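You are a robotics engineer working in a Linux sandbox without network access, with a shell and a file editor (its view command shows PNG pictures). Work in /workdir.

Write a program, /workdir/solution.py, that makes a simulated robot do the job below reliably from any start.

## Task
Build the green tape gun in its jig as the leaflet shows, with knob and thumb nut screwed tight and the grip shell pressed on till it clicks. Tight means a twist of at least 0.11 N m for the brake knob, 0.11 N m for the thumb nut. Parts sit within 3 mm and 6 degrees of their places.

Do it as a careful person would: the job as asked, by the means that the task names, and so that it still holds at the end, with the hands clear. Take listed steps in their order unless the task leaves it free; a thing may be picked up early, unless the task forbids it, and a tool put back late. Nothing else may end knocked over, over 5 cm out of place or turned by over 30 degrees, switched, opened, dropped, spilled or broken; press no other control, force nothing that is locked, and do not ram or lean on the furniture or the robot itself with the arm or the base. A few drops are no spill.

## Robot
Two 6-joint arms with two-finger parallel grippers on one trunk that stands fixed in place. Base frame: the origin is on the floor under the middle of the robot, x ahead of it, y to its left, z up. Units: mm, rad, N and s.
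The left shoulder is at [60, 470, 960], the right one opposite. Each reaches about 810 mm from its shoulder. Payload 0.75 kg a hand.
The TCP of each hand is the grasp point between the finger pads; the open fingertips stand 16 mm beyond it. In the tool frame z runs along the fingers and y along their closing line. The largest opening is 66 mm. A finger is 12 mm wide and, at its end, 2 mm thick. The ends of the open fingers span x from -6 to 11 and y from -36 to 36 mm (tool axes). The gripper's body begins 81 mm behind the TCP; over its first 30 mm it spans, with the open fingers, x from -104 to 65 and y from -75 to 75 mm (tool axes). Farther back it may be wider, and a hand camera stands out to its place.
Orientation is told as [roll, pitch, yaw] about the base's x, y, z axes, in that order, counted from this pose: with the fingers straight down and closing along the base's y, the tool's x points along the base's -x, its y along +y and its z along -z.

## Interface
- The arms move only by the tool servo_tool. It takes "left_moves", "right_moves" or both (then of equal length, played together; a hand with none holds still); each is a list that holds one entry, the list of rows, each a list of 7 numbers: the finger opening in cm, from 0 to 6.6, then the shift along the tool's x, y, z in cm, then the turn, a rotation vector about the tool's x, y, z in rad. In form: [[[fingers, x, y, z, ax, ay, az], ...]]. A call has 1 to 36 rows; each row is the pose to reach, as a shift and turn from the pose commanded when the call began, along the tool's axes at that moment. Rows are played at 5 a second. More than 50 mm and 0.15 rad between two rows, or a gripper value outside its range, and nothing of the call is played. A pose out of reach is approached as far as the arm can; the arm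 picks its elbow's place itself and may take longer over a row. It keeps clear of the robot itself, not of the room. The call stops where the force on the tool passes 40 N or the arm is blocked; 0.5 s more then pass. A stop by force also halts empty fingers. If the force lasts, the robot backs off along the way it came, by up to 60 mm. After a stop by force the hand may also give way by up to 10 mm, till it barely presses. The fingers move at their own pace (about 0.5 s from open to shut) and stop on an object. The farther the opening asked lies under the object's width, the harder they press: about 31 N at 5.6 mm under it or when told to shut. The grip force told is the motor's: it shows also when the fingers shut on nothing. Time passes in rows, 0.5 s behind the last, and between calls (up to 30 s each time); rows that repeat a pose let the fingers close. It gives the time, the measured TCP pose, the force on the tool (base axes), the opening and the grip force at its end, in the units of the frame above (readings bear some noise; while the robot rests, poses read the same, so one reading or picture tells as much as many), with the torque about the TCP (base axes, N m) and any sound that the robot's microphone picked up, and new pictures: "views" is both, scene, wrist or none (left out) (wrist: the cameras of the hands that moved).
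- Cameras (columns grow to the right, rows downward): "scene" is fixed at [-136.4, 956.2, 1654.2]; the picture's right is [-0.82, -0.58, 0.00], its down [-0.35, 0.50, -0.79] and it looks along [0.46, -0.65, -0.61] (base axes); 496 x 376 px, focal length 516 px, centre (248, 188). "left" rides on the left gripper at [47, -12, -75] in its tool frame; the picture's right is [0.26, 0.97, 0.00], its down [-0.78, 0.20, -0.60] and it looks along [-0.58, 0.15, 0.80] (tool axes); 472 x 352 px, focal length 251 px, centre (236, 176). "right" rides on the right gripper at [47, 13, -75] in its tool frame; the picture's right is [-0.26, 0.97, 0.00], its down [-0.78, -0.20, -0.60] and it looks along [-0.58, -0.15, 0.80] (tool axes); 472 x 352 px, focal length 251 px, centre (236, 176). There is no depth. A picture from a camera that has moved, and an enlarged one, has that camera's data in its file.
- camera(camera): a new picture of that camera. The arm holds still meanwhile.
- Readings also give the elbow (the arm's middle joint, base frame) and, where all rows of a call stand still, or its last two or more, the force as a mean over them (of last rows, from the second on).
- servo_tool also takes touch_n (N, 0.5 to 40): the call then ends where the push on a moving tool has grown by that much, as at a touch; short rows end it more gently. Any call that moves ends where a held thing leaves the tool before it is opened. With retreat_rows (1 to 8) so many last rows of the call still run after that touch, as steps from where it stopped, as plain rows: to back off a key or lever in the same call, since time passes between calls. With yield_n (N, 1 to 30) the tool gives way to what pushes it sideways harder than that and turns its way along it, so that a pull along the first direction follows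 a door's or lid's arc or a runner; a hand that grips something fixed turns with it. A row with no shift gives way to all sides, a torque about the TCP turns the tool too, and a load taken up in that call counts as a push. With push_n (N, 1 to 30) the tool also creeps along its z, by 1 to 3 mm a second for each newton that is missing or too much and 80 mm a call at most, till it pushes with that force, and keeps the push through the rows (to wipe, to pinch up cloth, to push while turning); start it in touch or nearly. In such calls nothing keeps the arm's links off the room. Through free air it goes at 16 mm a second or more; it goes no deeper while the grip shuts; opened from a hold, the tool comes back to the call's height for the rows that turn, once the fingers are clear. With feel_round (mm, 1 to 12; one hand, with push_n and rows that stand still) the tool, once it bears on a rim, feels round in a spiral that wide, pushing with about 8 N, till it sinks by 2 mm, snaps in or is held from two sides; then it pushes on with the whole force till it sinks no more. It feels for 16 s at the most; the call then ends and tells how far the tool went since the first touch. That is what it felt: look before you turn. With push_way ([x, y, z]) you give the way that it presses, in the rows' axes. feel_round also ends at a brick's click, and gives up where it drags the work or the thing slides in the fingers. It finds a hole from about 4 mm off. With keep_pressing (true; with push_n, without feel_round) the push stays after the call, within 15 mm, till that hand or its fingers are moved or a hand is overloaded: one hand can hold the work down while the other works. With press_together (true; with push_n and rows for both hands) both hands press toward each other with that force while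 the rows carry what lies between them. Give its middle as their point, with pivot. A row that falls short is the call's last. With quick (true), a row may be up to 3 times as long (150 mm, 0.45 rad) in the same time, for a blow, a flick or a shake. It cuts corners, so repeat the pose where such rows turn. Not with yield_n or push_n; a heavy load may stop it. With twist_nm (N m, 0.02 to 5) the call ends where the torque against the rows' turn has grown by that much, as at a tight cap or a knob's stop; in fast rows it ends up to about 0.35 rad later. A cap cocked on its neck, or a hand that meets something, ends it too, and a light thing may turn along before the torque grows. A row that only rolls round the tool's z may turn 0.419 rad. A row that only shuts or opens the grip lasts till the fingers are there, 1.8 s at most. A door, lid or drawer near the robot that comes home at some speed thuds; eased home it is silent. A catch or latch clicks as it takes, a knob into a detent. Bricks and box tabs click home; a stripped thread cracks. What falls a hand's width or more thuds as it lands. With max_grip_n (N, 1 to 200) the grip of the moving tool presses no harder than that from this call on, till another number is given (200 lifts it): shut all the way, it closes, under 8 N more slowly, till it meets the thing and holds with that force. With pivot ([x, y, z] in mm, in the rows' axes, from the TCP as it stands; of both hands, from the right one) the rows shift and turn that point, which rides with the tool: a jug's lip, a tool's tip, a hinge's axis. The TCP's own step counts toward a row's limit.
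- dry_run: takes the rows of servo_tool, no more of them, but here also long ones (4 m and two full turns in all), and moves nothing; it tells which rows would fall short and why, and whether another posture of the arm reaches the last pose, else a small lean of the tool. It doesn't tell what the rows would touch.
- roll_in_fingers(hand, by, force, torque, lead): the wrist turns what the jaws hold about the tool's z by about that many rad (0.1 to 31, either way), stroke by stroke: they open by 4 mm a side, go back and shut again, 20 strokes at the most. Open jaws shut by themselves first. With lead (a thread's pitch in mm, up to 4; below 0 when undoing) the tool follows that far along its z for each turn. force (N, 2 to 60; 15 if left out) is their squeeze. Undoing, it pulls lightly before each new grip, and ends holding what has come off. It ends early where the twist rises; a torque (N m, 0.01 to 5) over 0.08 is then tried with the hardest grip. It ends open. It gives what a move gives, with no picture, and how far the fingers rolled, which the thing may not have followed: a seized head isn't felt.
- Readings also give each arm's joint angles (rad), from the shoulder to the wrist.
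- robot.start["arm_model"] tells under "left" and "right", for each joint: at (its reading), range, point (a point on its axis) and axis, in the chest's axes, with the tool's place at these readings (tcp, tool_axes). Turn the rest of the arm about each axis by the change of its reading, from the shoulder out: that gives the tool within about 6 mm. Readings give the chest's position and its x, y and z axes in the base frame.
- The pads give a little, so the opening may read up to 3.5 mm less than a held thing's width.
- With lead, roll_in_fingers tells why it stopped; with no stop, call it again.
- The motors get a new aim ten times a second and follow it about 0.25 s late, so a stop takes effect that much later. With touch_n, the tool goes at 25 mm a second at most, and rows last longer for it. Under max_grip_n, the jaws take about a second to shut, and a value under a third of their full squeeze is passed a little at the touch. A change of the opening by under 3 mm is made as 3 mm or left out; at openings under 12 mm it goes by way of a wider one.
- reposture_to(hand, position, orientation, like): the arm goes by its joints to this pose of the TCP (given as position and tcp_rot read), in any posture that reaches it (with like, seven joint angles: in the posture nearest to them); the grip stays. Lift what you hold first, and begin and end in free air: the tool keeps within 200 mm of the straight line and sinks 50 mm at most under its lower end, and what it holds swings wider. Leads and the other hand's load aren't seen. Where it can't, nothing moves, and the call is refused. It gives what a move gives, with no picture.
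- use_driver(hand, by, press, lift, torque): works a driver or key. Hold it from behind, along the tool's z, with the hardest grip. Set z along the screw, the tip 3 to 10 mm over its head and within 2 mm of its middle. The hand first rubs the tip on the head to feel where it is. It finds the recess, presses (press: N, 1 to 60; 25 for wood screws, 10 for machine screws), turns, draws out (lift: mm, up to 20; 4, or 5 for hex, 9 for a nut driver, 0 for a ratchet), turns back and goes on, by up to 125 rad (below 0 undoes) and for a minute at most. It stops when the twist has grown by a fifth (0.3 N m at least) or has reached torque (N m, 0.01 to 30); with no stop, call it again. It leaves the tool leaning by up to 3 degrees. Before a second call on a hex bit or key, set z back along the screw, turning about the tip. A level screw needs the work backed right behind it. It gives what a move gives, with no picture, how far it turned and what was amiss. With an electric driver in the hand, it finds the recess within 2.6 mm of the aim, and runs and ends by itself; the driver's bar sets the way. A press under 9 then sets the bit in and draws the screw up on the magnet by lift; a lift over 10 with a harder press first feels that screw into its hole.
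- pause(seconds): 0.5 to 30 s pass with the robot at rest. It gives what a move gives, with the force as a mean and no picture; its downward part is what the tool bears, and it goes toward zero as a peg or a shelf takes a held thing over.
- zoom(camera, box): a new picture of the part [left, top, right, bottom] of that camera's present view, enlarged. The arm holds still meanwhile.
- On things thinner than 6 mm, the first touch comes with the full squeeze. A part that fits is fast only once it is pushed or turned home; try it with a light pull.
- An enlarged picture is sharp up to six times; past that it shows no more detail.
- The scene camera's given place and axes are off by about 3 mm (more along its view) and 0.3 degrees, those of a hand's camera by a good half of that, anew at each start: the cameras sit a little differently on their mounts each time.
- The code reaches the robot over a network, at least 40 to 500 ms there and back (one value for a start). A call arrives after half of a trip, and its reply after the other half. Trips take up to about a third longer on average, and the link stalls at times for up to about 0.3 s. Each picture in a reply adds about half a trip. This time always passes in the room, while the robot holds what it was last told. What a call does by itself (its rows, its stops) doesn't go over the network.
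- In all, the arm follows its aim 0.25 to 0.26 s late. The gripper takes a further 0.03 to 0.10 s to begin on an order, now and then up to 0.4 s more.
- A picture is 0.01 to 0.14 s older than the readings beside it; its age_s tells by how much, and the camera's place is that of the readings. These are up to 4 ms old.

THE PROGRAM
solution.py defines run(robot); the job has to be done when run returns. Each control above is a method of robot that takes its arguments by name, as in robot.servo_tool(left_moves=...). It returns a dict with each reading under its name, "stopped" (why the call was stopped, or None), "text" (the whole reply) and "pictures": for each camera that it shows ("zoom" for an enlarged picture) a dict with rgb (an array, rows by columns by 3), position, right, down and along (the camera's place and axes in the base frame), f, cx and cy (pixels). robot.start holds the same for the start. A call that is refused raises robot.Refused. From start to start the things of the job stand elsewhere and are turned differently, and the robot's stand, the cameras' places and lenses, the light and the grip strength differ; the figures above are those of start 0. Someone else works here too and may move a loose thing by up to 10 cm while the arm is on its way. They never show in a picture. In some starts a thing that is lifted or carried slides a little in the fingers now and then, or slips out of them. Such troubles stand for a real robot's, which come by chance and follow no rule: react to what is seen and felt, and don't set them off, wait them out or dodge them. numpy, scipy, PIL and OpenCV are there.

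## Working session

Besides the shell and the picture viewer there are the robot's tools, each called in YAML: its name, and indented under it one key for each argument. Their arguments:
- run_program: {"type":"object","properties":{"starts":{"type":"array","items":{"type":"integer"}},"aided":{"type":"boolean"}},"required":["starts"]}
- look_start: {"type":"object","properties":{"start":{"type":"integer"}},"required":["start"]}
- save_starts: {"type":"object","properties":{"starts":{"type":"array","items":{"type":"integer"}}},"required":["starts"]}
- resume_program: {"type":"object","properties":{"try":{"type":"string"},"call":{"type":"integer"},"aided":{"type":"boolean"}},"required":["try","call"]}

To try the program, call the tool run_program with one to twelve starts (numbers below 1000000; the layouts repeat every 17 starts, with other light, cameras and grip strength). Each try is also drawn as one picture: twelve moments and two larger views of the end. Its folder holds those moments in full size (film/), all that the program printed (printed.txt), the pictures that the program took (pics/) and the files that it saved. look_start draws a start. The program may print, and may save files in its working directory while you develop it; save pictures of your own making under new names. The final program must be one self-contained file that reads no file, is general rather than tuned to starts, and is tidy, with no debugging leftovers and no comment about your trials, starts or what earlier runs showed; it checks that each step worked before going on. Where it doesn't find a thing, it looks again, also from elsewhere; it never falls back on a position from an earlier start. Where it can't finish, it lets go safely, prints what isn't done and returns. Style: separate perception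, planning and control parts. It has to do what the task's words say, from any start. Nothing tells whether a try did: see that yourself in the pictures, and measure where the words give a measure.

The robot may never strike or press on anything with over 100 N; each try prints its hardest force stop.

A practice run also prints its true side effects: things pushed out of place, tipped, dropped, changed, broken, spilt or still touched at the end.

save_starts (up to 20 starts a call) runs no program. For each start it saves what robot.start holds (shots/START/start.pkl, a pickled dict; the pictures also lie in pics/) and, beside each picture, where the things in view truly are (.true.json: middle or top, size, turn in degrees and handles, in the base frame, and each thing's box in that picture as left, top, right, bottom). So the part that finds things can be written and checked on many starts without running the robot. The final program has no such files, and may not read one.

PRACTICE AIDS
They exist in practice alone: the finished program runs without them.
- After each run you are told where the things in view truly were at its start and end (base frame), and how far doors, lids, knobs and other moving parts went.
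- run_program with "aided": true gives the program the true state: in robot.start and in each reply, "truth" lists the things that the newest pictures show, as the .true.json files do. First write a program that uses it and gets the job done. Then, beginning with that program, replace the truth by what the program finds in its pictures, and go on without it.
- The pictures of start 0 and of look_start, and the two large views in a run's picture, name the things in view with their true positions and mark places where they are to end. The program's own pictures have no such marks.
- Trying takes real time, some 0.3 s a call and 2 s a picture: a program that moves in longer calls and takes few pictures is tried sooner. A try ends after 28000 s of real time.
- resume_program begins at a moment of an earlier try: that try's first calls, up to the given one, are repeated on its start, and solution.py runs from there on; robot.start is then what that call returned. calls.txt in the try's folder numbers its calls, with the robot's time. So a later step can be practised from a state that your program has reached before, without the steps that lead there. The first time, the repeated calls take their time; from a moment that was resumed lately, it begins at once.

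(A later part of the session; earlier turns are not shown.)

```bash
sed -n 520,1100p /tmp/final.py
```

```text
    "yellow": [(-55, 8, 110, 35, 3, 16), (-19, 7, 90, 17, 3, 18), (10, 4, 40, 20, 3, 15)],
    "brass": [(-90, 10, 51, 52, 6, 20), (-33, 9, 62, 33, 3, 8), (38, -2, 0, 16, 4, 24)],
    "black": [(-202, -6, -25, 17, 4, 5), (-150, -2, -5, 40, 4, 10), (-99, -13, -25, 49, 3, 3)],
    "rubber": [(-144, -1, 1, 25, 3, 7), (-102, -8, -16, 39, 5, 6), (-65, -12, -25, 21, 2, 3)],
    "white": [(-41, -2, -2, 25, 3, 6), (-2, -6, -13, 15, 2, 3), (21, -9, -19, 18, 2, 4)],
    "felt": [(-65, -9, -11, 25, 3, 4), (3, -8, -15, 22, 4, 5), (21, -10, -16, 9, 2, 2)],
}
TINT_AXES = np.array([[1, 1, 1], [3, -3, 0], [0, 3, -3]], np.float32) / 3
USUAL_WOOD = np.array([5.0, 0.05, 0.25])
TINT_LOW, TINT_STEP, TINT_COUNT = np.float32([-260, -140, -60]), np.float32([10, 2, 2]), (34, 141, 106)


def colour_tables():
    """For every tint, the log odds of each colour against the board and the table."""
    axes = [low + step * np.arange(count) for low, step, count in zip(TINT_LOW, TINT_STEP, TINT_COUNT)]
    density = {name: 0.0 for name in SHADES}
    for name, shades in SHADES.items():
        for shade in shades:
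            bells = [np.exp(-0.5 * ((axis - mean) / spread) ** 2) / spread
                     for axis, mean, spread in zip(axes, shade[:3], shade[3:])]
            density[name] += np.einsum("i,j,k->ijk", *bells).ravel()
    ground = 0.4 * (density["wood"] + density["table"]) + 0.02 * sum(density.values())
    return {name: np.float32(np.clip(np.log((density[name] + 1e-6) / (ground + 3e-6)), -2, 2)) for name in SHADES}


COLOUR_ODDS = colour_tables()


class Placed:
    """A camera or a body: its pose, and what was believed of it beforehand."""

    def __init__(self, pose, prior=None, mesh=None, name=""):
        self.pose = pose.copy()
        self.expected = pose.copy()
        self.prior = prior
        self.mesh = mesh
        self.name = name
        self.spread = None
        self.play = None


class Shot:
    """One picture, with the camera it was taken by."""

    def __init__(self, picture, camera):
        self.height, self.width = picture["rgb"].shape[:2]
        self.f = picture["f"]
        self.middle = np.array([picture["cx"], picture["cy"]]) - 0.5
        self.camera = camera
        self.enlarged = False
        self.log = np.log(picture["rgb"].astype(np.float32) + 18.0)
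        self.free = np.ones((self.height, self.width), np.uint8)
        self.blockers = []
        self.fields = {}
        self.wood = None

    def cover(self, solids):
        """Leave out the pixels behind solids given in the camera's frame."""
        for solid in solids:
            for band in zip(solid.rings, solid.rings[1:]):
                outline = cv2.convexHull(np.round(self.project(np.concatenate(band))).astype(np.int32))
                cv2.fillConvexPoly(self.free, outline, 0)
        size = 2 * int(1.5 + self.f / 200) + 1
        self.free = cv2.erode(self.free, np.ones((size, size), np.uint8))

    def project(self, points):
        """Pixels of points given in the camera's frame."""
        return self.f * points[..., :2] / np.maximum(points[..., 2:], 1.0) + self.middle

    def pixels(self, points):
        """Pixels of points given in the work's frame."""
        return self.project(apply(inverse(self.camera.pose), points))

    def rays(self, pixels):
        pixels = np.asarray(pixels, float)
        return np.concatenate([(pixels - self.middle) / self.f, np.ones(pixels.shape[:-1] + (1,))], -1)

    def inside(self, pixels, margin=3):
        bounded = np.clip(pixels, margin, np.array([self.width, self.height]) - 1 - margin)
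        whole = np.round(bounded).astype(int)
        return (bounded == pixels).all(-1) & (self.free[whole[..., 1], whole[..., 0]] > 0)

    def edge_field(self, blur):
        """How surely an edge runs through each pixel, with its direction doubled."""
        if blur not in self.fields:
            smooth = cv2.GaussianBlur(self.log, (0, 0), 0.9)
            gx, gy = cv2.Sobel(smooth, -1, 1, 0) / 8, cv2.Sobel(smooth, -1, 0, 1) / 8
            xx, yy, xy = (gx * gx).sum(2), (gy * gy).sum(2), (gx * gy).sum(2)
            field = np.dstack([xx - yy, 2 * xy]) * (self.free / (xx + yy + 0.002))[..., None]
            self.fields[blur] = cv2.GaussianBlur(field, (0, 0), blur)
        return self.fields[blur]

    def tints(self):
        if "tints" not in self.fields:
            self.fields["tints"] = cv2.GaussianBlur(self.log, (0, 0), 0.8) @ TINT_AXES.T - np.float32(self.wood)
        return self.fields["tints"]

    def colour_odds(self, colour):
        """For each pixel, the log odds of that colour against the background."""
        if colour not in self.fields:
            cells = np.round((100 * self.tints() - TINT_LOW) / TINT_STEP).astype(int)
            cells = np.ravel_multi_index(np.moveaxis(cells, -1, 0), TINT_COUNT, mode="clip")
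            self.fields[colour] = COLOUR_ODDS[colour][cells] * self.free
        return self.fields[colour]

    def sweep(self, image, points, centres):
        """The image's values at the points, shifted by each of the centres (camera's frame)."""
        x, y, z = np.float32(centres).T[:, :, None] + np.float32(points).T[:, None]
        z = np.float32(self.f) / np.maximum(z, 1)
        return cv2.remap(image, x * z + np.float32(self.middle[0]), y * z + np.float32(self.middle[1]), cv2.INTER_LINEAR)

    def edge_normals(self, points, tangents):
        """Pixels and doubled normals of edge points given in the camera's frame."""
        pixels = self.project(points)
        dx, dy = np.moveaxis(unit(self.project(points + 0.1 * tangents) - pixels), -1, 0)
        return pixels, np.stack([dy * dy - dx * dx, -2 * dx * dy], -1)

    def relative(self, body):
        return inverse(self.camera.pose) @ body.pose

    def sample(self, image, pixels, border=cv2.BORDER_CONSTANT):
        places = pixels.reshape(len(pixels), -1, 2).astype(np.float32)
        values = cv2.remap(image, places, None, cv2.INTER_LINEAR, borderMode=border)
        return values.reshape(pixels.shape[:-1] + image.shape[2:])


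def wood_tint(shots):
    """The tint that the board's wood has in these shots of one camera."""
    tints = np.concatenate([(cv2.blur(shot.log, (3, 3)) @ TINT_AXES.T)[shot.free > 0][::7] for shot in shots])
    wood = USUAL_WOOD
    for brightness, hue in ((0.45, 0.16), (0.45, 0.1), (0.5, 0.07), (0.6, 0.07)):
        near = (np.abs(tints - wood) < [brightness, hue, hue]).all(1)
        if near.any():
            wood = np.percentile(tints[near], [60, 50, 50], axis=0).diagonal()
    return wood


def cast(shot, rays, bodies):
    """Depth, body and colour of the first surface along each ray."""
    depth = np.full(len(rays), np.inf)
    owner = np.full(len(rays), -1)
    colour = np.zeros(len(rays), int)
    directions = unit(rays)
    for number, body in enumerate(bodies):
        pose, mesh = shot.relative(body), body.mesh
        centre = apply(pose, mesh.centre)
        near = np.flatnonzero(centre @ centre - np.maximum(directions @ centre, 0) ** 2 < mesh.radius ** 2)
        if not len(near):
            continue
        a, b, c = apply(pose, mesh.corners)[mesh.triangles].transpose(1, 0, 2)
        walls = np.array([np.cross(b, a), np.cross(c, b), np.cross(a, c)])
        volume = (walls[0] * c).sum(1)
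        facing = np.flatnonzero(volume > 0)
        walls = walls[:, facing]
        some = rays[near].astype(np.float32)
        hit = some @ walls[0].T.astype(np.float32) >= 0
        hit &= some @ walls[1].T.astype(np.float32) >= 0
        hit &= some @ walls[2].T.astype(np.float32) >= 0
        ray, face = np.nonzero(hit)
        reach = volume[facing][face] / np.maximum((rays[near][ray] * walls.sum(0)[face]).sum(1), 1e-9)
        order = np.argsort(-reach)
        ray, face, reach = near[ray[order]], facing[face[order]], reach[order]
        nearer = reach < depth[ray]
        ray = ray[nearer]
        depth[ray], owner[ray], colour[ray] = reach[nearer], number, mesh.colours[face[nearer]]
    return depth, owner, colour


def visible_edges(shot, body, others, spacing=5.0, limit=450):
    """Indices of the body's edge points that show in the shot, and their spacing in pixels."""
    pose, mesh = shot.relative(body), body.mesh
    ids = mesh.edges_facing(inverse(pose)[:3, 3])
    points = apply(pose, mesh.points[ids])
    pixels = shot.project(points)
    keep = shot.inside(pixels) & (points[:, 2] > 20)
    ids, points, pixels = ids[keep], points[keep], pixels[keep]
    while True:
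        cells = (pixels // spacing).astype(int) @ [1, 1000]
        kept = np.unique(cells, return_index=True)[1]
        if len(kept) <= 2 * limit:
            break
        spacing *= 1.3
    ids, points = ids[kept], points[kept]
    depth = cast(shot, points / points[:, 2:], [body] + shot.blockers + [b for b in others if b is not body])[0]
    return ids[depth > points[:, 2] - 1.2], spacing


class Trace:
    """The picture's edges found beside a body's projected edge points."""

    PEAKS = 4

    def __init__(self, shot, body, others, reach, limit=450):
        self.shot, self.body = shot, body
        self.ids, self.spacing = visible_edges(shot, body, others, limit=limit)
        self.points = body.mesh.points[self.ids]
        self.support = np.zeros(len(self.ids))
        if not len(self.ids):
            return
        pose = shot.relative(body)
        self.pixels = shot.project(apply(pose, self.points))
        along = unit(shot.project(apply(pose, self.points + 0.1 * body.mesh.tangents[self.ids])) - self.pixels)
        self.across = along[:, ::-1] * [1, -1]
        steps = np.arange(-int(reach) - 3, int(reach) + 4)
        line = self.pixels[:, None] + steps[:, None] * self.across[:, None]
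        band = line[:, :, None] + np.array([-2.0, -1.0, 0.0, 1.0, 2.0])[:, None] * along[:, None, None]
        profile = shot.sample(shot.log, band, cv2.BORDER_REPLICATE).mean(2)
        slope = gaussian_filter1d(profile, 1.0, axis=1, order=1)
        grey = slope.mean(2)
        strength = np.sqrt(grey ** 2 + 2.0 * ((slope - grey[..., None]) ** 2).sum(2))
        left, mid, right = strength[:, :-2], strength[:, 1:-1], strength[:, 2:]
        peak = (mid > left) & (mid >= right) & shot.inside(line[:, 1:-1], 1)
        offset = steps[1:-1] + 0.5 * (left - right) / np.minimum(left - 2 * mid + right, -1e-9)
        weight = peak * mid ** 2 / (mid ** 2 + 0.035 ** 2)
        rank = np.argsort(-weight * np.exp(-0.5 * (steps[1:-1] / reach) ** 2), axis=1)[:, :self.PEAKS]
        self.weights = np.take_along_axis(weight, rank, 1)
        self.offsets = np.clip(np.take_along_axis(offset, rank, 1), -reach - 3, reach + 3)
        self.equations(1.0)

    def equations(self, blur):
        """Weighted residuals (pixels) and their gradients by the body's place."""
        shot = self.shot
        world = apply(self.body.pose, self.points)
        local = apply(inverse(shot.camera.pose), world)
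        moved = ((shot.project(local) - self.pixels) * self.across).sum(1)
        misses = self.offsets - moved[:, None]
        odds = self.weights * np.exp(-0.5 * (misses / blur) ** 2)
        total = odds.sum(1)
        self.support = total / (total + 0.15)
        residual = (odds * misses).sum(1) / (total + 1e-12)
        depth = np.maximum(local[:, 2:], 1.0)
        slope = np.c_[self.across, -(self.across * local[:, :2]).sum(1, keepdims=True) / depth] * shot.f / depth
        return world, slope @ shot.camera.pose[:3, :3].T, residual, self.support


def adjust(traces, blurs):
    """Move every camera and body that has a prior so that the edges agree."""
    traces = [t for t in traces if len(t.ids)]
    free = list({id(n): n for t in traces for n in (t.body, t.shot.camera) if n.prior is not None}.values())
    slots = {id(n): slice(6 * i, 6 * i + 6) for i, n in enumerate(free)}
    for blur in blurs:
        normal, pull = np.zeros((6 * len(free),) * 2), np.zeros(6 * len(free))
        for node in free:
            normal[slots[id(node)], slots[id(node)]] = node.prior
            pull[slots[id(node)]] = node.prior @ difference(node.expected, node.pose)
        for trace in traces:
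            world, slope, residual, weight = trace.equations(blur)
            rows = np.zeros((len(world), len(pull)))
            for node, sign in ((trace.body, 1), (trace.shot.camera, -1)):
                if id(node) in slots:
                    rows[:, slots[id(node)]] = sign * np.c_[slope, np.cross(world - node.pose[:3, 3], slope)]
            weighted = rows * (weight / (2.0 + blur ** 2))[:, None]
            normal += weighted.T @ rows
            pull += weighted.T @ residual
        if not free:
            return
        step = np.linalg.solve(normal, pull)
        for node in free:
            node.pose = nudged(node.pose, step[slots[id(node)]])
    for node in free:
        node.spread = np.linalg.inv(normal)[slots[id(node)], slots[id(node)]]


def fit(shots, bodies, others=(), reach=10.0, limit=450):
    """Fit from coarse to fine; returns the last traces."""
    everything = list(bodies) + [b for b in others if b not in bodies]
    while True:
        traces = [Trace(s, b, everything, reach, limit) for s in shots for b in bodies]
        last = reach <= 3.0
        adjust(traces, np.geomspace(reach / 2, 0.8 if last else reach / 4.5, 5))
        if last:
            return traces
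        reach = max(reach / 2, 3.0)


def edges_in_view(shot, bodies, limit):
    """Points on the bodies' visible edges and their directions, in the camera's frame."""
    points, tangents = [], []
    for body in bodies:
        ids, pose = visible_edges(shot, body, bodies, limit=limit)[0], shot.relative(body)
        points.append(apply(pose, body.mesh.points[ids]))
        tangents.append(body.mesh.tangents[ids] @ pose[:3, :3].T)
    return np.concatenate(points), np.concatenate(tangents)


def swing_camera(shot, bodies, degrees):
    """Turn a roughly known camera to where most of the bodies' edges match."""
    points, tangents = edges_in_view(shot, bodies, 200)
    if len(points) < 20:
        return
    middle = unit(unit(points).mean(0))
    across = unit(np.cross([0, 1, 0], middle))
    axes = np.array([across, np.cross(middle, across), middle])
    for span, step, blur in ((degrees, 0.8, 2.5), (0.8, 0.27, 1.0)):
        steps = np.arange(-span, span + 0.01, step)
        turns = Rotation.from_rotvec(grid(steps, steps, steps[::2]) @ axes, degrees=True).as_matrix()
        turns = turns.astype(np.float32)
        normals = shot.edge_normals(points, tangents)[1]
        pixels = shot.project(points.astype(np.float32) @ turns.transpose(0, 2, 1))
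        turn = turns[(shot.sample(shot.edge_field(blur), pixels) * normals).sum((1, 2)).argmax()]
        points, tangents = points @ turn.T, tangents @ turn.T
        shot.camera.pose = shot.camera.pose @ rigid(rotation(-rotation_vector(turn)))


def likely_cameras(shot, bodies, count):
    """Distinct poses, within the doubt about the camera, from which the bodies' edges match best."""
    pose = shot.camera.pose
    points, tangents = edges_in_view(shot, bodies, 120)
    if len(points) < 70:
        return []
    pixels, normals = shot.edge_normals(points, tangents)
    axes = 1.5 * np.linalg.cholesky(np.linalg.inv(shot.camera.prior) + np.linalg.inv(certainty(2, 0.5))).T
    slopes = np.float32([100 * (shot.project(apply(inverse(nudged(pose, axis / 100)) @ pose, points)) - pixels) for axis in axes])
    draws = np.random.default_rng(0).standard_normal((12000, 6), np.float32)

    def scores(some, blur):
        moved = np.float32(pixels) + np.tensordot(some.reshape(-1, 6), slopes, 1)
        return shot.sample(shot.edge_field(blur), moved).reshape(*some.shape[:-1], -1) @ np.float32(normals).ravel()

    best = draws[np.argsort(-scores(draws, 4.0))[:24]]
    for size, blur in ((0.3, 2.5), (0.12, 1.3)):
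        near = best[:, None] + size * draws[:250]
        found = scores(near, blur)
        best = near[np.arange(len(near)), found.argmax(1)][np.argsort(-found.max(1))]
    distinct = []
    for draw in best:
        if all(np.abs(np.tensordot(draw - other, slopes, 1)).mean() > 2 for other in distinct):
            distinct.append(draw)
    return [nudged(pose, draw @ axes) for draw in distinct[:count]]


def support_of(traces):
    """The share of the traced edge points that found an edge; zero if there are hardly any."""
    support = np.concatenate([trace.support for trace in traces])
    return support.mean() if len(support) > 8 else 0.0


# ======================================================================
# Perception: finding the board and the parts
# ======================================================================

TABLE_TOP = -BOARD[2]
PLAN_STEP = 4.0
PLAN_X, PLAN_Y = np.arange(-300, 400, PLAN_STEP), np.arange(-600, 600, PLAN_STEP)
ALIKE = [("green",), ("red",), ("yellow", "brass", "paper"), ("black", "rubber"), ("white", "felt", "paper", "card")]


def thinned(indices, count):
    return indices[np.linspace(0, len(indices) - 1, min(count, len(indices))).astype(int)]


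def plan_view(shot, image, z, xs=PLAN_X, ys=PLAN_Y):
    """The image laid out on a level plane; what the shot does not see is zero."""
    view = inverse(shot.camera.pose)
    rows, columns = apply(view, grid(xs, [0], [z])), np.outer(ys, view[:3, 1])
    ahead = rows[:, 2:] + columns[:, 2] > 20
    values = shot.sweep(image, columns, rows)
    values[~ahead] = 0
    return values


def plan_cells(points):
    """Columns and rows of points in a plan view, as OpenCV wants them."""
    return np.round((points[..., 1::-1] - [PLAN_Y[0], PLAN_X[0]]) / PLAN_STEP).astype(np.int32)


def plan_vote(shots, images, z):
    """The mean of the images over the shots that see each cell, shrunk where few do."""
    seen = sum(plan_view(shot, shot.free, z).astype(np.float32) for shot in shots)
    return sum(plan_view(shot, image, z) for shot, image in zip(shots, images)) / (seen + 1)


def disc(diameter):
    return cv2.getStructuringElement(cv2.MORPH_ELLIPSE, (2 * int(diameter / 2) + 1,) * 2)


def find_leaflet(shots):
    """The leaflet's stand as a wedge rising from its front edge; None if there is none."""
    bright = [np.float32((s.tints()[..., 0] > -0.75) & (np.abs(s.tints()[..., 2] + 0.18) < 0.1)) * s.free for s in shots]
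    paper = np.uint8(plan_vote(shots, bright, TABLE_TOP) > 0.3)
    paper[PLAN_X < BOARD[0] / 2] = 0
    paper = cv2.morphologyEx(cv2.morphologyEx(paper, cv2.MORPH_CLOSE, np.ones((1, 9))), cv2.MORPH_OPEN, np.ones((1, 21)))
    _, labels, stats, _ = cv2.connectedComponentsWithStats(paper)
    if len(stats) < 2 or stats[1:, cv2.CC_STAT_AREA].max() * PLAN_STEP ** 2 < 8000:
        return None
    paper = labels == 1 + stats[1:, cv2.CC_STAT_AREA].argmax()
    front = np.c_[PLAN_X[paper.argmax(0)] - PLAN_STEP / 2, PLAN_Y][paper.any(0)]
    near = front[:, 0] < np.median(front[:, 0]) + 25
    for tolerance in (20, 10, 8):
        line = np.polyfit(front[near, 1], front[near, 0], 1)
        near = np.abs(np.polyval(line, front[:, 1]) - front[:, 0]) < tolerance
    low, high = front[near, 1].min() - 3, front[near, 1].max() + 3
    section = np.array([[0, 0], [230, 0], [230, 290]])
    pose = rigid(rot_z(-np.degrees(np.arctan(line[0]))) @ rot_x(90), [np.polyval(line, high), high, TABLE_TOP])
    return Placed(pose, None, Mesh([prism(section, 0, high - low, "paper", False)]), "leaflet")


def find_clutter(shots, bodies):
    """Plan of other things that stand beside the board, known by their warm colours."""
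    images = []
    for shot in shots:
        tints = shot.tints()
        warm = np.float32((tints[..., 0] > -1.75) & ((tints[..., 2] > -0.06) | (tints[..., 1] > 0.1))) * shot.free
        for body in bodies:
            corners = apply(shot.relative(body), body.mesh.corners)
            if corners[:, 2].min() > 20:
                cv2.fillConvexPoly(warm, cv2.convexHull(np.int32(shot.project(corners))), 0)
        images.append(warm)
    clutter = np.uint8(np.maximum(plan_vote(shots, images, 0), plan_vote(shots, images, 20)) > 0.48)
    return cv2.morphologyEx(clutter, cv2.MORPH_OPEN, disc(5))


def find_board(shots):
    """The board's rough pose, from its wood and the frame's green handle; None if not seen."""
    step, half = 6.0, 66
    xs, ys = np.arange(-640, 640, step), np.arange(-760, 760, step)
    view = np.zeros((len(xs), len(ys), 2), np.float32)
    for shot in shots:
        view[..., 0] += plan_view(shot, np.sign(shot.colour_odds("wood")), 0, xs, ys)
        view[..., 1] += plan_view(shot, np.maximum(shot.colour_odds("green"), 0), HANDLE[2, 3], xs, ys)
    best = (0.0, None)
    for yaw in np.arange(0, 360, 3.0):
        pattern = np.zeros((2 * half + 1, 2 * half + 1, 2), np.float32)
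        for outline, weights in ((rectangle(BOARD[0] + 50, BOARD[1] + 50), (-1, 0)), (rectangle(*BOARD[:2]), (1, 0)),
                                 (frame_solids()[0].rings[0, :, :2], (-2, 0)),
                                 (apply(HANDLE, level(rectangle(130, 50), 0))[:, :2], (0, 3))):
            corners = outline @ rot_z(yaw)[:2, :2].T / step + half
            cv2.fillPoly(pattern, [np.round(corners[:, ::-1]).astype(np.int32)], weights)
        scores = cv2.matchTemplate(view, pattern, cv2.TM_CCORR)
        i, j = np.unravel_index(scores.argmax(), scores.shape)
        if scores[i, j] > best[0]:
            best = (scores[i, j], rigid(rot_z(yaw), [xs[i + half], ys[j + half], 0]))
    return best[1] if best[0] * step ** 2 > 0.3 * BOARD[0] * BOARD[1] else None


def edge_evidence(shot, mesh, turn, centres, blur=1.6):
    """Length of matching edges (mm) for the turned mesh with its centre at each place."""
    view = inverse(shot.camera.pose)
    centres, turn = apply(view, centres), view[:3, :3] @ turn
    middle = centres.mean(0)
    facing = mesh.edges_facing(mesh.centre - middle @ turn)
    if not len(facing):
        return np.zeros(len(centres))
    ids = thinned(facing, 100)
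    points = (mesh.points[ids] - mesh.centre) @ turn.T
    normals = shot.edge_normals(points + middle, mesh.tangents[ids] @ turn.T)[1]
    values = shot.sweep(shot.edge_field(blur), points, centres)
    return values.reshape(len(centres), -1) @ np.float32(normals).ravel() * len(facing) * mesh.spacing / len(ids)


def colour_evidence(shot, part, turn, centres):
    """Area of matching colour, over the part's radius so that it weighs like edges do."""
    view = inverse(shot.camera.pose)
    centres, turn = apply(view, centres), view[:3, :3] @ turn
    shares = -part.patch_normals @ (unit(centres.mean(0)) @ turn)
    facing = np.flatnonzero(shares > 0.1)
    if not len(facing):
        return np.zeros(len(centres))
    ids = thinned(facing, 60)
    odds = shot.sweep(shot.colour_odds(part.colour), (part.patches[ids] - part.mesh.centre) @ turn.T, centres)
    return odds @ shares[ids] * part.patch_area * len(facing) / len(ids) / part.mesh.radius


def resting_turns(part):
    """Rotations in which a part may lie: on any face, level or propped up."""
    if part.round:
        ups = [rot_y(-tilt)[:, 2] for tilt in np.arange(0, 91 if len(part.twins) > 1 else 181, 15)]
    else:
        broad = np.eye(3)[np.ptp(part.mesh.corners, axis=0).argmin()]
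        ups = [rotation_between(UP, broad) @ rot_z(turn) @ rot_y(tilt) @ UP
               for tilt, step in ((16, 60), (31, 45)) for turn in range(0, 360, step)]
        for up in np.r_[np.eye(3), -np.eye(3)]:
            if not any(np.allclose(twin[:3, :3] @ up, other) for twin in part.twins for other in ups):
                ups.append(up)
    step = min(30.0, np.degrees(12.0 / part.mesh.radius))
    return [rot_z(yaw) @ rotation_between(up, UP) for up in ups
            for yaw in ([0] if part.round and abs(up[2]) > 0.99 else np.arange(0, 360, step))]


def best_views(shots, point, count):
    """Near shots that see the point, from directions as different as can be."""
    left = [s for s in shots if s.inside(s.pixels(point), 8) and apply(inverse(s.camera.pose), point)[2] > 40]
    chosen = []
    while left and len(chosen) < count:
        def worth(shot):
            sight = shot.camera.pose[:3, 3] - point
            apart = min([angle_between(sight, s.camera.pose[:3, 3] - point) for s in chosen] + [25])
            around = shot.inside(shot.pixels(point + level(circle(25, sides=8), 0))).mean()
            return (5 + apart) * around ** 2 * np.sqrt(shot.f) / np.linalg.norm(sight)
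        chosen.append(max(left, key=worth))
        left.remove(chosen[-1])
    return chosen


def likely_places(part, shots, others, count):
    """Places over the table where a patch of the part's colour and size shows best."""
    explained = np.zeros((len(PLAN_X), len(PLAN_Y)), np.uint8)
    alike = [COLOUR_NAMES.index(name) for group in ALIKE if part.colour in group for name in group]
    for other in others:
        faces = np.isin(other.mesh.colours, alike) | (other.name == "leaflet")
        for corners in plan_cells(apply(other.pose, other.mesh.corners))[other.mesh.triangles[faces]]:
            cv2.fillConvexPoly(explained, corners, 1)
    explained = cv2.dilate(explained, disc(3)) > 0
    images = [np.maximum(shot.colour_odds(part.colour), -0.5) for shot in shots]
    width = np.sort(np.ptp(part.mesh.corners, axis=0))[1] / PLAN_STEP
    levels = np.arange(TABLE_TOP + 7, part.height + 10, max(10.0, part.height / 4))
    layers = []
    for z in levels:
        odds = plan_vote(shots, images, z)
        around = cv2.GaussianBlur(np.maximum(odds, 0), (0, 0), 1.2 * part.mesh.radius / PLAN_STEP)
        layers.append(cv2.GaussianBlur(np.where(explained, np.minimum(odds, -0.2), odds), (0, 0), width / 3) - 1.3 * around)
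    odds, places = np.max(layers, 0), []
    odds[PLAN_X > 230] = odds[:, np.abs(PLAN_Y) > 530] = -1
    while len(places) < count and odds.max() > -0.05:
        i, j = np.unravel_index(odds.argmax(), odds.shape)
        places.append(np.array([PLAN_X[i], PLAN_Y[j], levels[np.argmax([layer[i, j] for layer in layers])]]))
        cv2.circle(odds, (int(j), int(i)), int((part.mesh.radius + 10) / PLAN_STEP), -1.0, -1)
    return places


def appraise(part, body, shots, others):
    """How much speaks for the part being there, and the share of its edges that are found."""
    traces = [Trace(shot, body, others, 3, 150) for shot in shots]
    total = 0.0
    for shot, trace in zip(shots, traces):
        if not len(trace.ids):
            continue
        scale = np.linalg.norm(shot.relative(body)[:3, 3]) / shot.f
        low, high = trace.pixels.min(0) - 6 / scale, trace.pixels.max(0) + 6 / scale
        pixels = grid(*np.linspace(low, high, 26).T)
        _, owner, colour = cast(shot, shot.rays(pixels), [body] + shot.blockers + list(others))
        odds = shot.sample(shot.colour_odds(part.colour), pixels)
        own = (owner == 0) & (colour == COLOUR_NAMES.index(part.colour))
        beside = (owner != 0) & (colour != COLOUR_NAMES.index(part.colour))
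        matching = odds[own].sum() - 0.4 * np.maximum(odds[beside], 0).sum()
        total += matching * np.prod(high - low) / len(pixels) * scale ** 2 / part.mesh.radius
        total += 3 * (trace.support - 0.55).sum() * trace.spacing * scale
    return total, support_of(traces)


def levelled(part, pose, limit):
    """The pose laid level, if it is within so many degrees of that; else None."""
    face = np.abs(pose[2, :3]).argmax()
    lying = part.round and face != 2
    up = pose[:3, :3] @ (pose[2, :3] * [1, 1, 0] if lying else np.eye(3)[face] * pose[2, face])
    turn = rotation_between(up, UP) @ pose[:3, :3]
    return rigid(turn, apply(pose, part.mesh.centre) - turn @ part.mesh.centre) if angle_between(up, UP) < limit else None


def settle_on(part, body, shots, others, reach=6):
    """Fit a loose part; of two poses that match alike, the level one is kept."""
    fit(shots, [body], others, reach, 150)
    results = [(*appraise(part, body, shots, others), body)]
    pose = levelled(part, body.pose, 20)
    if pose is not None:
        flat = Placed(pose, certainty(4, [0.2, 0.2, 10]), part.mesh, part.name)
        fit(shots, [flat], others, 4, 150)
        score, support = appraise(part, flat, shots, others)
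        results.append((score + 0.03 * abs(score), support, flat))
    score, support, body = max(results, key=lambda result: result[0])
    return score + 0.04 * abs(score) * body.pose[2, 2] * (len(part.twins) == 1), support, body


def rank_turns(part, shots, trials, blur):
    """For each (turn, centres), the best centre; sorted by evidence, level poses favoured."""
    ranked = []
    for turn, centres in trials:
        scores = sum(colour_evidence(shot, part, turn, centres) + blur * edge_evidence(shot, part.mesh, turn, centres, blur)
                     for shot in shots)
        ranked.append((scores.max() + 0.1 * abs(scores.max()) * is_level(turn), turn, centres[scores.argmax()]))
    return sorted(ranked, key=lambda entry: -entry[0])


def is_level(turn):
    return np.abs(turn[2]).max() > 0.99


def search_near(part, shots, place, others, span, turns):
    """The best pose for a part lying within span of the place: (score, support, body)."""
    mesh = part.mesh
    steps = np.linspace(-span, span, 2 * int(span / max(4.5, mesh.radius / 10)) + 1)
```

```bash
sed -n 1100,1600p /tmp/final.py
```

```text
    steps = np.linspace(-span, span, 2 * int(span / max(4.5, mesh.radius / 10)) + 1)
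    floor = grid(place[0] + steps, place[1] + steps, [TABLE_TOP, 0])
    ranked = rank_turns(part, shots[:3], [(turn, floor - UP * ((mesh.corners - mesh.centre) @ turn[2]).min())
                                          for turn in turns], 3.0)
    cube = grid(*[np.linspace(-1, 1, 5)] * 3) * [5, 5, 8]
    ranked = rank_turns(part, shots, [(turn, centre + cube) for _, turn, centre in ranked[:4 + len(turns) // 12]], 1.6)
    bodies = [Placed(rigid(turn, centre - turn @ mesh.centre), certainty(5, 10), mesh, part.name)
              for _, turn, centre in ranked[:2]]
    return max((settle_on(part, body, shots, others) for body in bodies), key=lambda entry: entry[0])


def search_fully(part, shots, place, others, span):
    """Like search_near, in every resting turn and either way up."""
    results = [search_near(part, shots, place, others, span, resting_turns(part))]
    centre = apply(results[0][2].pose, part.mesh.centre)
    if not is_level(results[0][2].pose[:3, :3]):
        results.append(search_near(part, shots, centre, others, 14, [t for t in resting_turns(part) if is_level(t)]))
    best = max(results, key=lambda entry: entry[0])
    results += [settle_on(part, body, shots, others, 4) for body in look_alikes(part, best[2])]
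    return max(results, key=lambda entry: entry[0])


def look_alikes(part, body):
    """The same body end over end, where that makes a difference."""
    middle = rigid(None, part.mesh.centre)
    turns = [] if len(part.twins) > 1 else [rot_x(180)] if part.round else [rot_x(180), rot_y(180), rot_z(180)]
    return [Placed(body.pose @ middle @ rigid(turn) @ inverse(middle), certainty(3, 8), part.mesh, part.name)
            for turn in turns]


def merit(score, body, views, others, duds):
    """A find's score for each view, marked down on the leaflet's white rim and where closer looks showed nothing."""
    centre = apply(body.pose, body.mesh.centre)
    doubts = sum(np.linalg.norm(dud - centre) < 25 for dud in duds)
    doubts += any(np.linalg.norm(apply(other.pose, other.mesh.cloud) - centre, axis=1).min() < 20
                  for other in others if other.name == "leaflet")
    return (score - 0.4 * doubts * abs(score)) / (len(views) + 0.7)


def find_part(part, shots, others, duds):
    """Look for a part all over the table; None if nothing matches well."""
    level_turns = [turn for turn in resting_turns(part) if is_level(turn)]
    span, glances = 8 + 0.3 * part.mesh.radius, []
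    for place in likely_places(part, shots, others, (3 if part.mesh.radius > 45 else 6) + 2 * len(duds)):
        views = best_views(shots, place, 4)
        if views:
            score, _, body = search_near(part, views, place, others, span, level_turns)
            glances.append((merit(score, body, views, others, duds), place, views))
    glances.sort(key=lambda entry: -entry[0])
    results = []
    for glance, place, views in glances[:2]:
        if not results or glance > 0.6 * results[0][0]:
            score, support, body = search_fully(part, views, place, others, span)
            results.append((merit(score, body, views, others, duds), support, body))
    _, support, body = max(results, key=lambda entry: entry[0], default=(0, 0, None))
    return body if support > 0.5 else None


def fit_mount(mount, views):
    """Fit a camera's place on its hand to the fingers in (picture, opening) pairs."""
    pairs = [(Shot(picture, mount), Placed(np.eye(4), None, Mesh(finger_solids(opening)))) for picture, opening in views]
    shifts = grid(*[np.arange(-6, 6.1, 1.0)] * 3)
    scores = sum(edge_evidence(shot, body.mesh, np.eye(3), body.mesh.centre - shifts) for shot, body in pairs)
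    mount.pose = shifted(mount.pose, shifts[scores.argmax()])
    for reach in (5, 3):
        adjust([Trace(shot, body, [], reach) for shot, body in pairs], np.geomspace(reach / 2, 0.8, 5))


# ======================================================================
# Perception: measuring a part from close by
# ======================================================================

Match = namedtuple("Match", "pose support score eye")


def is_sure(match):
    return match.support > 0.5 and match.score > 0


def is_possible(part, pose):
    """Whether the part would be neither under the floor nor inside the frame's handle, which looks like the shell."""
    x, y, z = apply(inverse(HANDLE) @ pose, part.mesh.centre)
    return headroom(apply(pose, part.mesh.corners)).min() > -9 and not (abs(x) < 56 and abs(y) < 16 and z < 0)


def refit(part, pose, shots, others, spread, reach=14):
    """The part's pose near the given one; the cameras give within their play so that their views can agree."""
    body = Placed(pose, spread, part.mesh, part.name)
    cameras = [shot.camera for shot in shots if not shot.enlarged]
    for camera in cameras:
        camera.expected, camera.prior = camera.pose, camera.play if len(cameras) > 1 else None
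    fit([shot for shot in shots if not shot.enlarged], [body], others, reach, 200)
    traces = fit(shots, [body], others, 5, 300)
    score, eye = appraise(part, body, shots, others)[0], cameras[0].pose
    for camera in cameras:
        camera.pose, camera.prior = camera.expected, None
    if not is_possible(part, body.pose):
        return Match(body.pose, 0.0, -np.inf, eye)
    supports = [support_of([trace for trace in traces if trace.shot.camera is camera]) for camera in cameras]
    return Match(body.pose, min(filter(None, supports), default=0.0), score / part.mesh.radius / len(shots), eye)


def best_match(matches):
    return max(matches, key=lambda match: match.score)


def either_way(part, match, shots, others):
    """The match, unless the part end over end fits clearly better."""
    rivals = [refit(part, body.pose, shots, others, certainty(2.5, 3), 8) for body in look_alikes(part, Placed(match.pose))]
    return best_match([match] + [rival for rival in rivals if rival.score > max(1.08 * match.score, match.score) + 0.1])


def measure_lying(part, pose, shots, others):
    """A part that should lie at the pose, though it may be the other way up or have been moved."""
    match = either_way(part, refit(part, pose, shots, others, certainty(2.5, 3)), shots, others)
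    centre = apply(pose, part.mesh.centre)
    if match.support < 0.72:
        match = best_match([match, match_near(part, pose, centre, shots, others)])
    if match.support < 0.72 or np.linalg.norm(apply(match.pose, part.mesh.centre) - centre) > 10:
        for place in likely_places(part, shots, others, 2):
            if 15 < np.linalg.norm((place - centre)[:2]) < 130:
                rival = match_near(part, pose, place, shots, others)
                match = rival if rival.support > 0.66 and rival.score > max(1.25 * match.score, 0) else match
    pose = levelled(part, match.pose, 8)
    flat = match if pose is None else refit(part, pose, shots, others, certainty(2.5, [0.4, 0.4, 3]), 6)
    match = flat if flat.support > match.support - 0.04 else match
    return match if match.support + match.score / 20 > 0.64 else match._replace(score=0.0)


def match_near(part, pose, place, shots, others):
    """The best match round a place; where the part's ends look alike, it is taken to be turned as in the pose."""
    body = search_fully(part, shots, place, others, 18)[2]
    body = min([body] + look_alikes(part, body), key=lambda body: gap(nearest_equivalent(part, body.pose, pose), pose)[1])
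    return either_way(part, refit(part, body.pose, shots, others, certainty(2.5, 3), 6), shots, others)


def measure_held(part, hand, held, width, shots, others):
    """A held part, which may have slid along the fingers or swung between them."""
    matches = [refit(part, hand @ held, shots, others, certainty(2.5, 6))]
    if matches[0].support < 0.72:
        pinch = rigid(None, FINGERTIP - 5 * UP)
        slides = grid(np.arange(-16, 17, 2), [0], np.arange(-12, 21, 2)) @ hand[:3, :3].T
        poses = [hand @ pinch @ rigid(rot_y(swing)) @ inverse(pinch) @ start
                 for start in (held, squared(part, held)) for swing in range(-90, 91, 6)]
        ranked = rank_turns(part, shots, [(pose[:3, :3], apply(pose, part.mesh.centre) + slides) for pose in poses], 2.0)
        matches += [refit(part, rigid(turn, centre - turn @ part.mesh.centre), shots, others, certainty(2.5, 6), 8)
                    for _, turn, centre in ranked[:3]]
    match = best_match(matches)
    if match.support < 0.6:
        match = either_way(part, match, shots, others)
    return match if is_pinched(part, inverse(hand) @ match.pose, width) else match._replace(support=0.0, score=-np.inf)


def is_pinched(part, held, width):
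    """Whether both pads would be near the part's surface."""
    pads = [FINGERTIP + grid([0], [side * width / 2], [0, -6, -12, -18]) for side in (1, -1)]
    return all(cKDTree(apply(held, part.mesh.cloud)).query(pad)[0].min() < 7 for pad in pads)


def squared(part, held):
    """The held part turned about the pinch until its nearest faces lie flat on the pads."""
    closing = held[1, :3]
    faces = [UP, unit(closing * [1, 1, 0])] if part.round else np.eye(3)
    face = max(faces, key=lambda face: abs(face @ closing))
    pinch = rigid(None, FINGERTIP - 5 * UP)
    turn = rotation_between(held[:3, :3] @ face * np.sign(face @ closing), [0, 1, 0])
    return pinch @ rigid(turn) @ inverse(pinch) @ held


def measure_offered(part, pose, shots, others):
    """A part in the other hand, whose place is known to some millimetres only."""
    shifts = grid(*[np.arange(-9, 9.1, 1.5)] * 3)
    centre = apply(pose, part.mesh.centre)
    shift = rank_turns(part, shots, [(pose[:3, :3], centre + shifts)], 2.0)[0][2] - centre
    match = best_match(refit(part, shifted(pose, offset), shots, others, certainty(3, 3), 10) for offset in (np.zeros(3), shift))
    return match if match.support > 0.6 else either_way(part, match, shots, others)


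def measure_seated(part, seat, shots, others):
    """A part that should be on its post, at whatever height."""
    heights = np.outer(np.arange(-2, ENTRY[part.name] - part.seat[2, 3] + 2), UP)
    centre = apply(seat, part.mesh.centre)
    rise = rank_turns(part, shots, [(seat[:3, :3], centre + heights)], 1.6)[0][2] - centre
    return best_match(refit(part, shifted(seat, offset), shots, others, certainty([0.7, 0.7, 3], 2), 6)
                      for offset in (np.zeros(3), rise))


SIDES = ("left", "right")


def opposite(side):
    return SIDES[1 - SIDES.index(side)]


class Calibration:
    """Where the hands truly are, learnt from what their cameras see of the work.

    The unknowns are the base's place and, for each arm, the joints' zeros,
    their bending under load and the place of the TCP.
    """

    ARM_SPREAD = np.r_[np.radians([1, 1, 1, 2, 2, 2]), np.radians([0, 1.5, 2, 6, 6, 0]), 1.5, 1.5, 1.5]
    SPREAD = np.r_[30, 30, 10, np.radians([0.3, 0.3, 3]), ARM_SPREAD, ARM_SPREAD]
    SCATTER = np.linalg.inv(certainty(1.0, 0.25))

    def __init__(self, start):
        self.linkages = {side: Linkage(side, start) for side in SIDES}
        self.mounts = {side: Placed(CAMERA_MOUNTS[side], certainty(1.5, 0.25)) for side in SIDES}
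        self.anchor(rigid(None, [530.0, 0.0, BOARD_TOP]))

    def anchor(self, board):
        """Start afresh from a rough pose of the board in the base frame."""
        self.board = board
        self.values = np.zeros(len(self.SPREAD))
        self.covariance = np.eye(len(self.SPREAD))
        self.loosen(0, 0)

    def loosen(self, mm, degrees):
        """Keep what has been learnt, but allow for the board having slid and turned by about so much."""
        loose = [0, 1, 5]
        self.covariance[loose, loose] += (np.array([mm, mm, np.radians(degrees)]) / self.SPREAD[loose]) ** 2
        self.belief, self.sightings = (self.values, np.linalg.inv(self.covariance)), []

    def _unpack(self, side, values):
        values = (self.values if values is None else values) * self.SPREAD
        own = values[6:].reshape(2, -1)[SIDES.index(side)]
        return inverse(nudged(self.board, values[:6])), own[:6], own[6:12], rigid(None, own[12:])

    @property
    def base(self):
        return self._unpack(SIDES[0], None)[0]

    def tool(self, side, joints, values=None):
        base, zeros, bending, tip = self._unpack(side, values)
        linkage = self.linkages[side]
        return base @ linkage.forward(joints + zeros + bending * linkage.loads(joints)) @ tip

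    def joints(self, side, poses, near=None):
        """The readings at which the hand truly has these poses."""
        base, zeros, bending, tip = self._unpack(side, None)
        linkage = self.linkages[side]
        joints = linkage.solve(inverse(base) @ poses @ inverse(tip), near) - zeros
        return joints - bending * linkage.loads(joints)

    def forearm(self, side, joints):
        """Points along the middle of the forearm."""
        elbow, wrist, _ = self.linkages[side].links(joints)
        return apply(self.base, np.linspace(elbow[..., :3, 3], wrist[..., :3, 3], 16, axis=-2))

    def _slopes(self, side, joints):
        """Camera poses at the readings, and their twists by each unknown."""
        poses = np.array([self.tool(side, joints, self.values + step) @ self.mounts[side].pose
                          for step in np.r_[np.zeros((1, len(self.values))), 1e-3 * np.eye(len(self.values))]])
        turn = poses[1:, ..., :3, :3] @ np.swapaxes(poses[0, ..., :3, :3], -1, -2)
        twists = np.concatenate([poses[1:, ..., :3, 3] - poses[0, ..., :3, 3], turn[..., [2, 0, 1], [1, 2, 0]]], -1)
        return poses[0], np.moveaxis(twists, 0, -1) / 1e-3

    def camera(self, side, joints):
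        pose, slopes = self._slopes(side, joints)
        return Placed(pose, np.linalg.inv(slopes @ self.covariance @ slopes.T + 2 * self.SCATTER))

    def learn(self, side, joints, camera):
        """Take in a camera whose pose was fitted to the work."""
        seen = np.linalg.inv(camera.spread) - camera.prior + certainty(100, 30)
        pose = nudged(camera.pose, np.linalg.solve(seen, camera.prior @ difference(camera.pose, camera.expected)))
        self.sightings.append((side, joints, pose, np.linalg.inv(np.linalg.inv(seen) + self.SCATTER)))
        for _ in range(3 if len(self.sightings) < 12 else 1):
            self._solve()

    def _solve(self):
        normal = self.belief[1].copy()
        pull = normal @ (self.belief[0] - self.values)
        for side in SIDES:
            own = [s[1:] for s in self.sightings if s[0] == side]
            if not own:
                continue
            poses, slopes = self._slopes(side, np.array([s[0] for s in own]))
            for (_, seen, weight), pose, slope in zip(own, poses, slopes):
                miss = difference(seen, pose)
                expected = np.linalg.inv(np.linalg.inv(weight) + slope @ self.covariance @ slope.T)
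                weight = weight / (1 + miss @ expected @ miss / 25)
                normal += slope.T @ weight @ slope
                pull = pull + slope.T @ weight @ miss
        self.covariance = np.linalg.inv(normal)
        self.values = self.values + self.covariance @ pull


class Scene:
    """What is known to be where on the table."""

    def __init__(self):
        self.solids = frame_solids()
        self.frame = Placed(np.eye(4), certainty([0.6, 0.6, 0.05], [0.03, 0.03, 0.5]), Mesh(self.solids), "frame")
        self.fixed = [Placed(np.eye(4), None, BOARD_MESH, "board"), self.frame]
        self.bodies = {body.name: body for body in self.fixed}
        self.clutter = self.stand = np.zeros((0, 3))

    def put(self, part, pose):
        self.bodies[part.name] = Placed(pose, None, part.mesh, part.name)

    def seat(self, part):
        """The part's place on the frame, which has a little play in its jig."""
        return self.frame.pose @ part.seat

    def note_fitted(self, part):
        """A fitted part that has next to no play is from now on one of the frame's landmarks."""
        if part.name in CLOSE_FITS:
            self.put(part, self.seat(part))
            self.solids += [solid.moved(part.seat) for solid in part_solids()[part.name]]
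            self.frame.mesh = Mesh(self.solids)

    def others(self, name=None):
        return [body for body in self.bodies.values() if body.name != name]

    def clouds(self, without=None):
        """Points on everything that stands above the table and the board."""
        clouds = [apply(body.pose, body.mesh.cloud) for body in self.others(without) if body.name != "board"]
        return clouds + [BOARD_MESH.cloud[BOARD_MESH.cloud[:, 2] > 1], self.clutter, self.stand]

    def note_surroundings(self, shots, base):
        """Put the robot's stand in its place and find the leaflet, which the search for parts has to leave out."""
        self.stand = apply(base, STAND)
        leaflet = find_leaflet(shots)
        if leaflet is not None:
            self.bodies[leaflet.name] = leaflet

    def note_clutter(self, shots):
        """Put walls round the unknown things that stand beside the board."""
        plan = find_clutter(shots, self.others())
        plan[np.ix_(np.abs(PLAN_X) < BOARD[0] / 2 + 25, np.abs(PLAN_Y) < BOARD[1] / 2 + 25)] = 0
        plan[PLAN_X < 0] = 0
        rows, columns = np.nonzero(plan - cv2.erode(plan, disc(3)))
        outline = np.c_[PLAN_X[rows], PLAN_Y[columns]]
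        self.clutter = np.concatenate([level(outline, z) for z in np.arange(TABLE_TOP, 80, 6)])


class Eyes:
    """Takes pictures with the hands' cameras and works out where they were taken from."""

    def __init__(self, robot, calibration, scene):
        self.robot, self.calibration, self.scene = robot, calibration, scene
        self.woods = dict.fromkeys(SIDES, USUAL_WOOD)

    def picture(self, side):
        return self.robot.camera(camera=side)["pictures"][side]

    def enlarged(self, side, shot, focus, radius):
        """A zoom on the ball round the focus, or None if it fills the picture anyway."""
        size = np.array([shot.width, shot.height])
        half = size / size[1] * max(shot.f * radius / np.linalg.norm(focus - shot.camera.pose[:3, 3]), size[1] / 10)
        if half[1] > 0.38 * size[1]:
            return None
        centre = np.clip(shot.pixels(focus), half, size - half)
        box = np.round(np.r_[centre - half, centre + half]).astype(int).tolist()
        return self.robot.zoom(camera=side, box=box)["pictures"]["zoom"]

    def shot(self, side, picture, camera, width):
        shot = Shot(picture, camera)
        shot.cover([solid.moved(inverse(self.calibration.mounts[side].pose)) for solid in finger_solids(width)])
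        shot.wood = self.woods[side]
        return shot

    def register(self, side, joints, shots):
        """Fit the shots' common camera to the board and the frame; True if they showed well."""
        camera, frame, fixed = shots[0].camera, self.scene.frame, self.scene.fixed
        before = frame.pose

        def placing(start, handicap):
            camera.pose, frame.pose = start, before
            return support_of(fit(shots[:1], fixed, self.scene.others(), 8)) - handicap, camera.pose, frame.pose

        doubt = np.degrees(np.sqrt(np.trace(np.linalg.inv(camera.prior)[3:, 3:])))
        if doubt > 2:
            swing_camera(shots[0], fixed, min(7, 2.5 * doubt))
        placings = [placing(camera.pose, 0)]
        if placings[0][0] < 0.78:
            camera.pose, frame.pose = camera.expected, before
            placings += [placing(start, 0.015) for start in likely_cameras(shots[0], fixed, 3)]
        support, camera.pose, frame.pose = max(placings, key=lambda entry: entry[0])
        traces = fit(shots, fixed, self.scene.others(), 4)
        enough = 0.55 if support == placings[0][0] else 0.64
        if max(support, support_of(traces)) < enough or sum(len(trace.ids) for trace in traces) < 40:
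            camera.pose, frame.pose = camera.expected, before
            return False
        surprise = difference(camera.pose, camera.expected)
        if surprise @ camera.prior @ surprise > 80 and support > 0.7:
            self.calibration.loosen(3, 0.7)
        self.calibration.learn(side, joints, camera)
        return True

    def orient(self, views):
        """Learn the cameras' mounts and the board's place from a first tour; no shots if it was not found."""
        for side in SIDES:
            own = [(picture, width) for hand, picture, _, width in views if hand == side]
            fit_mount(self.calibration.mounts[side], own)
            self.woods[side] = wood_tint([self.shot(side, picture, None, width) for picture, width in own])
        board = find_board([self.shot(side, picture, self.calibration.camera(side, joints), width)
                            for side, picture, joints, width in views])
        if board is None:
            return []
        self.calibration.anchor(self.calibration.board @ board)
        shots = self.placed_shots(views)
        return shots if len(self.calibration.sightings) >= len(views) / 2 else []

    def placed_shots(self, views):
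        """Shots of a tour's views, each fitted to the work where that shows in it."""
        shots = [self.shot(side, picture, None, width) for side, picture, _, width in views]
        unplaced = list(zip(shots, views))[::-1]
        for _ in range(2):
            for entry in list(unplaced):
                shot, (side, _, joints, _) = entry
                shot.camera = self.calibration.camera(side, joints)
                if self.register(side, joints, [shot]):
                    unplaced.remove(entry)
        for shot in shots:
            shot.camera.prior = None
        return shots

    def has_in_view(self, arm, point):
        x, y, z = apply(inverse(arm.pose @ self.calibration.mounts[arm.side].pose), point)
        return bool(z < 330 and abs(x) < 0.7 * z and abs(y) < 0.62 * z)

    def sight(self, arm, blockers, focus, radius):
        """Shots from where the arm is, enlarged round the focus too, and whether they could be fitted to the work."""
        side = arm.side
        camera = self.calibration.camera(side, arm.joints)
        shots = [self.shot(side, self.picture(side), camera, arm.width)]
        zoom = self.enlarged(side, shots[0], focus, radius)
        if zoom is not None:
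            shots.append(self.shot(side, zoom, camera, arm.width))
            shots[1].enlarged = True
        for shot in shots:
            shot.blockers = list(blockers)
        placed = self.register(side, arm.joints, shots)
        if not placed and len(edges_in_view(shots[0], self.scene.fixed, 120)[0]) > 120:
            self.calibration.loosen(7, 1.5)
            camera.prior = self.calibration.camera(side, arm.joints).prior
            placed = self.register(side, arm.joints, shots)
        return shots, placed

    def look(self, blockers, focus, radius):
        """Shots from the arms, given with what blocks their views; tells the arms where they truly are."""
        sights = [self.sight(arm, blockers[arm], focus, radius) for arm in blockers]
        every = [shot for shots, _ in sights for shot in shots]
        if sum(placed for _, placed in sights) > 1:
            fit(every, self.scene.fixed, self.scene.others(), 3)
        for arm, (shots, placed) in zip(blockers, sights):
            camera = shots[0].camera
            doubt = camera.spread if placed else np.linalg.inv(camera.prior)
            camera.play, camera.prior = np.linalg.inv(doubt + np.linalg.inv(certainty(0.25, 0.02))), None
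            arm.seen_from(camera.pose)
        for shot in every:
            shot.blockers = [body for body in shot.blockers if body.name not in PARTS]
        return every


# ======================================================================
# Planning: grasps, clearance, routes from hand to hand, ways and strokes
# ======================================================================

FINGERTIP = np.array([3.6, 0.0, 16.0])
WIDEST, FOREARM_RADIUS = 66.0, 45.0
Grasp = namedtuple("Grasp", "pose width cost")
Option = namedtuple("Option", "cost side grasp pose opening")
Meeting = namedtuple("Meeting", "cost place taking")
Nudge = namedtuple("Nudge", "start legs stops presses")


def pinches(places, width, depths, pitches, turn=np.eye(3), sides=(0,), cost=0.0):
    """Grasps that close along the turned y axis, pitched about it, with the tips so deep past each place."""
    return [Grasp(rigid(turn, place) @ rigid(tool_rotation(side, pitch)) @ rigid(None, UP * depth - FINGERTIP), width,
                  cost + 0.3 * number + 0.12 * (max(depths) - depth))
            for number, place in enumerate(places) for depth in depths for pitch in pitches for side in sides]


def heights(*values):
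    return [UP * value for value in values]


ABOVE, AROUND, BOTH = range(-60, 61, 10), range(-165, 181, 15), (0, 180)
GRASPS = {
    "washer": pinches(heights(2), 34, [4], ABOVE),
    "hub": pinches(heights(55), 22, [7], ABOVE),
    "roll": pinches([(0, 44.5, 40)], 13, [7], ABOVE, sides=BOTH),
    "knob": pinches(heights(8), 29.5, [5, 2], AROUND),
    "guide": pinches(heights(41, 30), 14, [7, 3.5], AROUND),
    "rubber": pinches(heights(40, 30), 30, [7], AROUND),
    "wiper": pinches(heights(40, 30), 13.8, [6], AROUND, sides=BOTH)
    + pinches(heights(25.75), 51.5, [4, 1.5], AROUND, rot_x(90), BOTH, 1.0),
    "cheek": pinches([(x, 0, 3.5) for x in (0, 12, 24, 36)], 28, [5], ABOVE, sides=BOTH),
    "nut": pinches(heights(7.4), 24, [4.5, 2, 0], AROUND),
    "shell": pinches([(x, 0, 10.5) for x in (0, 16, -16, 32, -32, 44, -44)], 33, [4], range(-70, 71, 10), sides=BOTH),
}
# For parts that lie awkwardly.
SPARE_GRASPS = {
    "washer": pinches(heights(2), 34, [2, 1], ABOVE, cost=1.0) + pinches([(0, 0, 2)], 4, [-7], [0], rot_x(90), BOTH, 1.0),
    "hub": pinches([(0, 33.5, 42)], 3, [6], ABOVE, sides=BOTH, cost=1.0),
    "roll": pinches(heights(24), 48, [-34], [0], rot_x(90), BOTH, 1.0),
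    "knob": pinches(heights(8), 16, [-2], [0], rot_x(90), BOTH, 1.0),
    "guide": pinches(heights(46, 35), 14, [4, 1.5], AROUND, cost=1.0)
    + pinches(heights(25.75), 51.5, [3], [0], rot_x(90), BOTH, 1.0),
```

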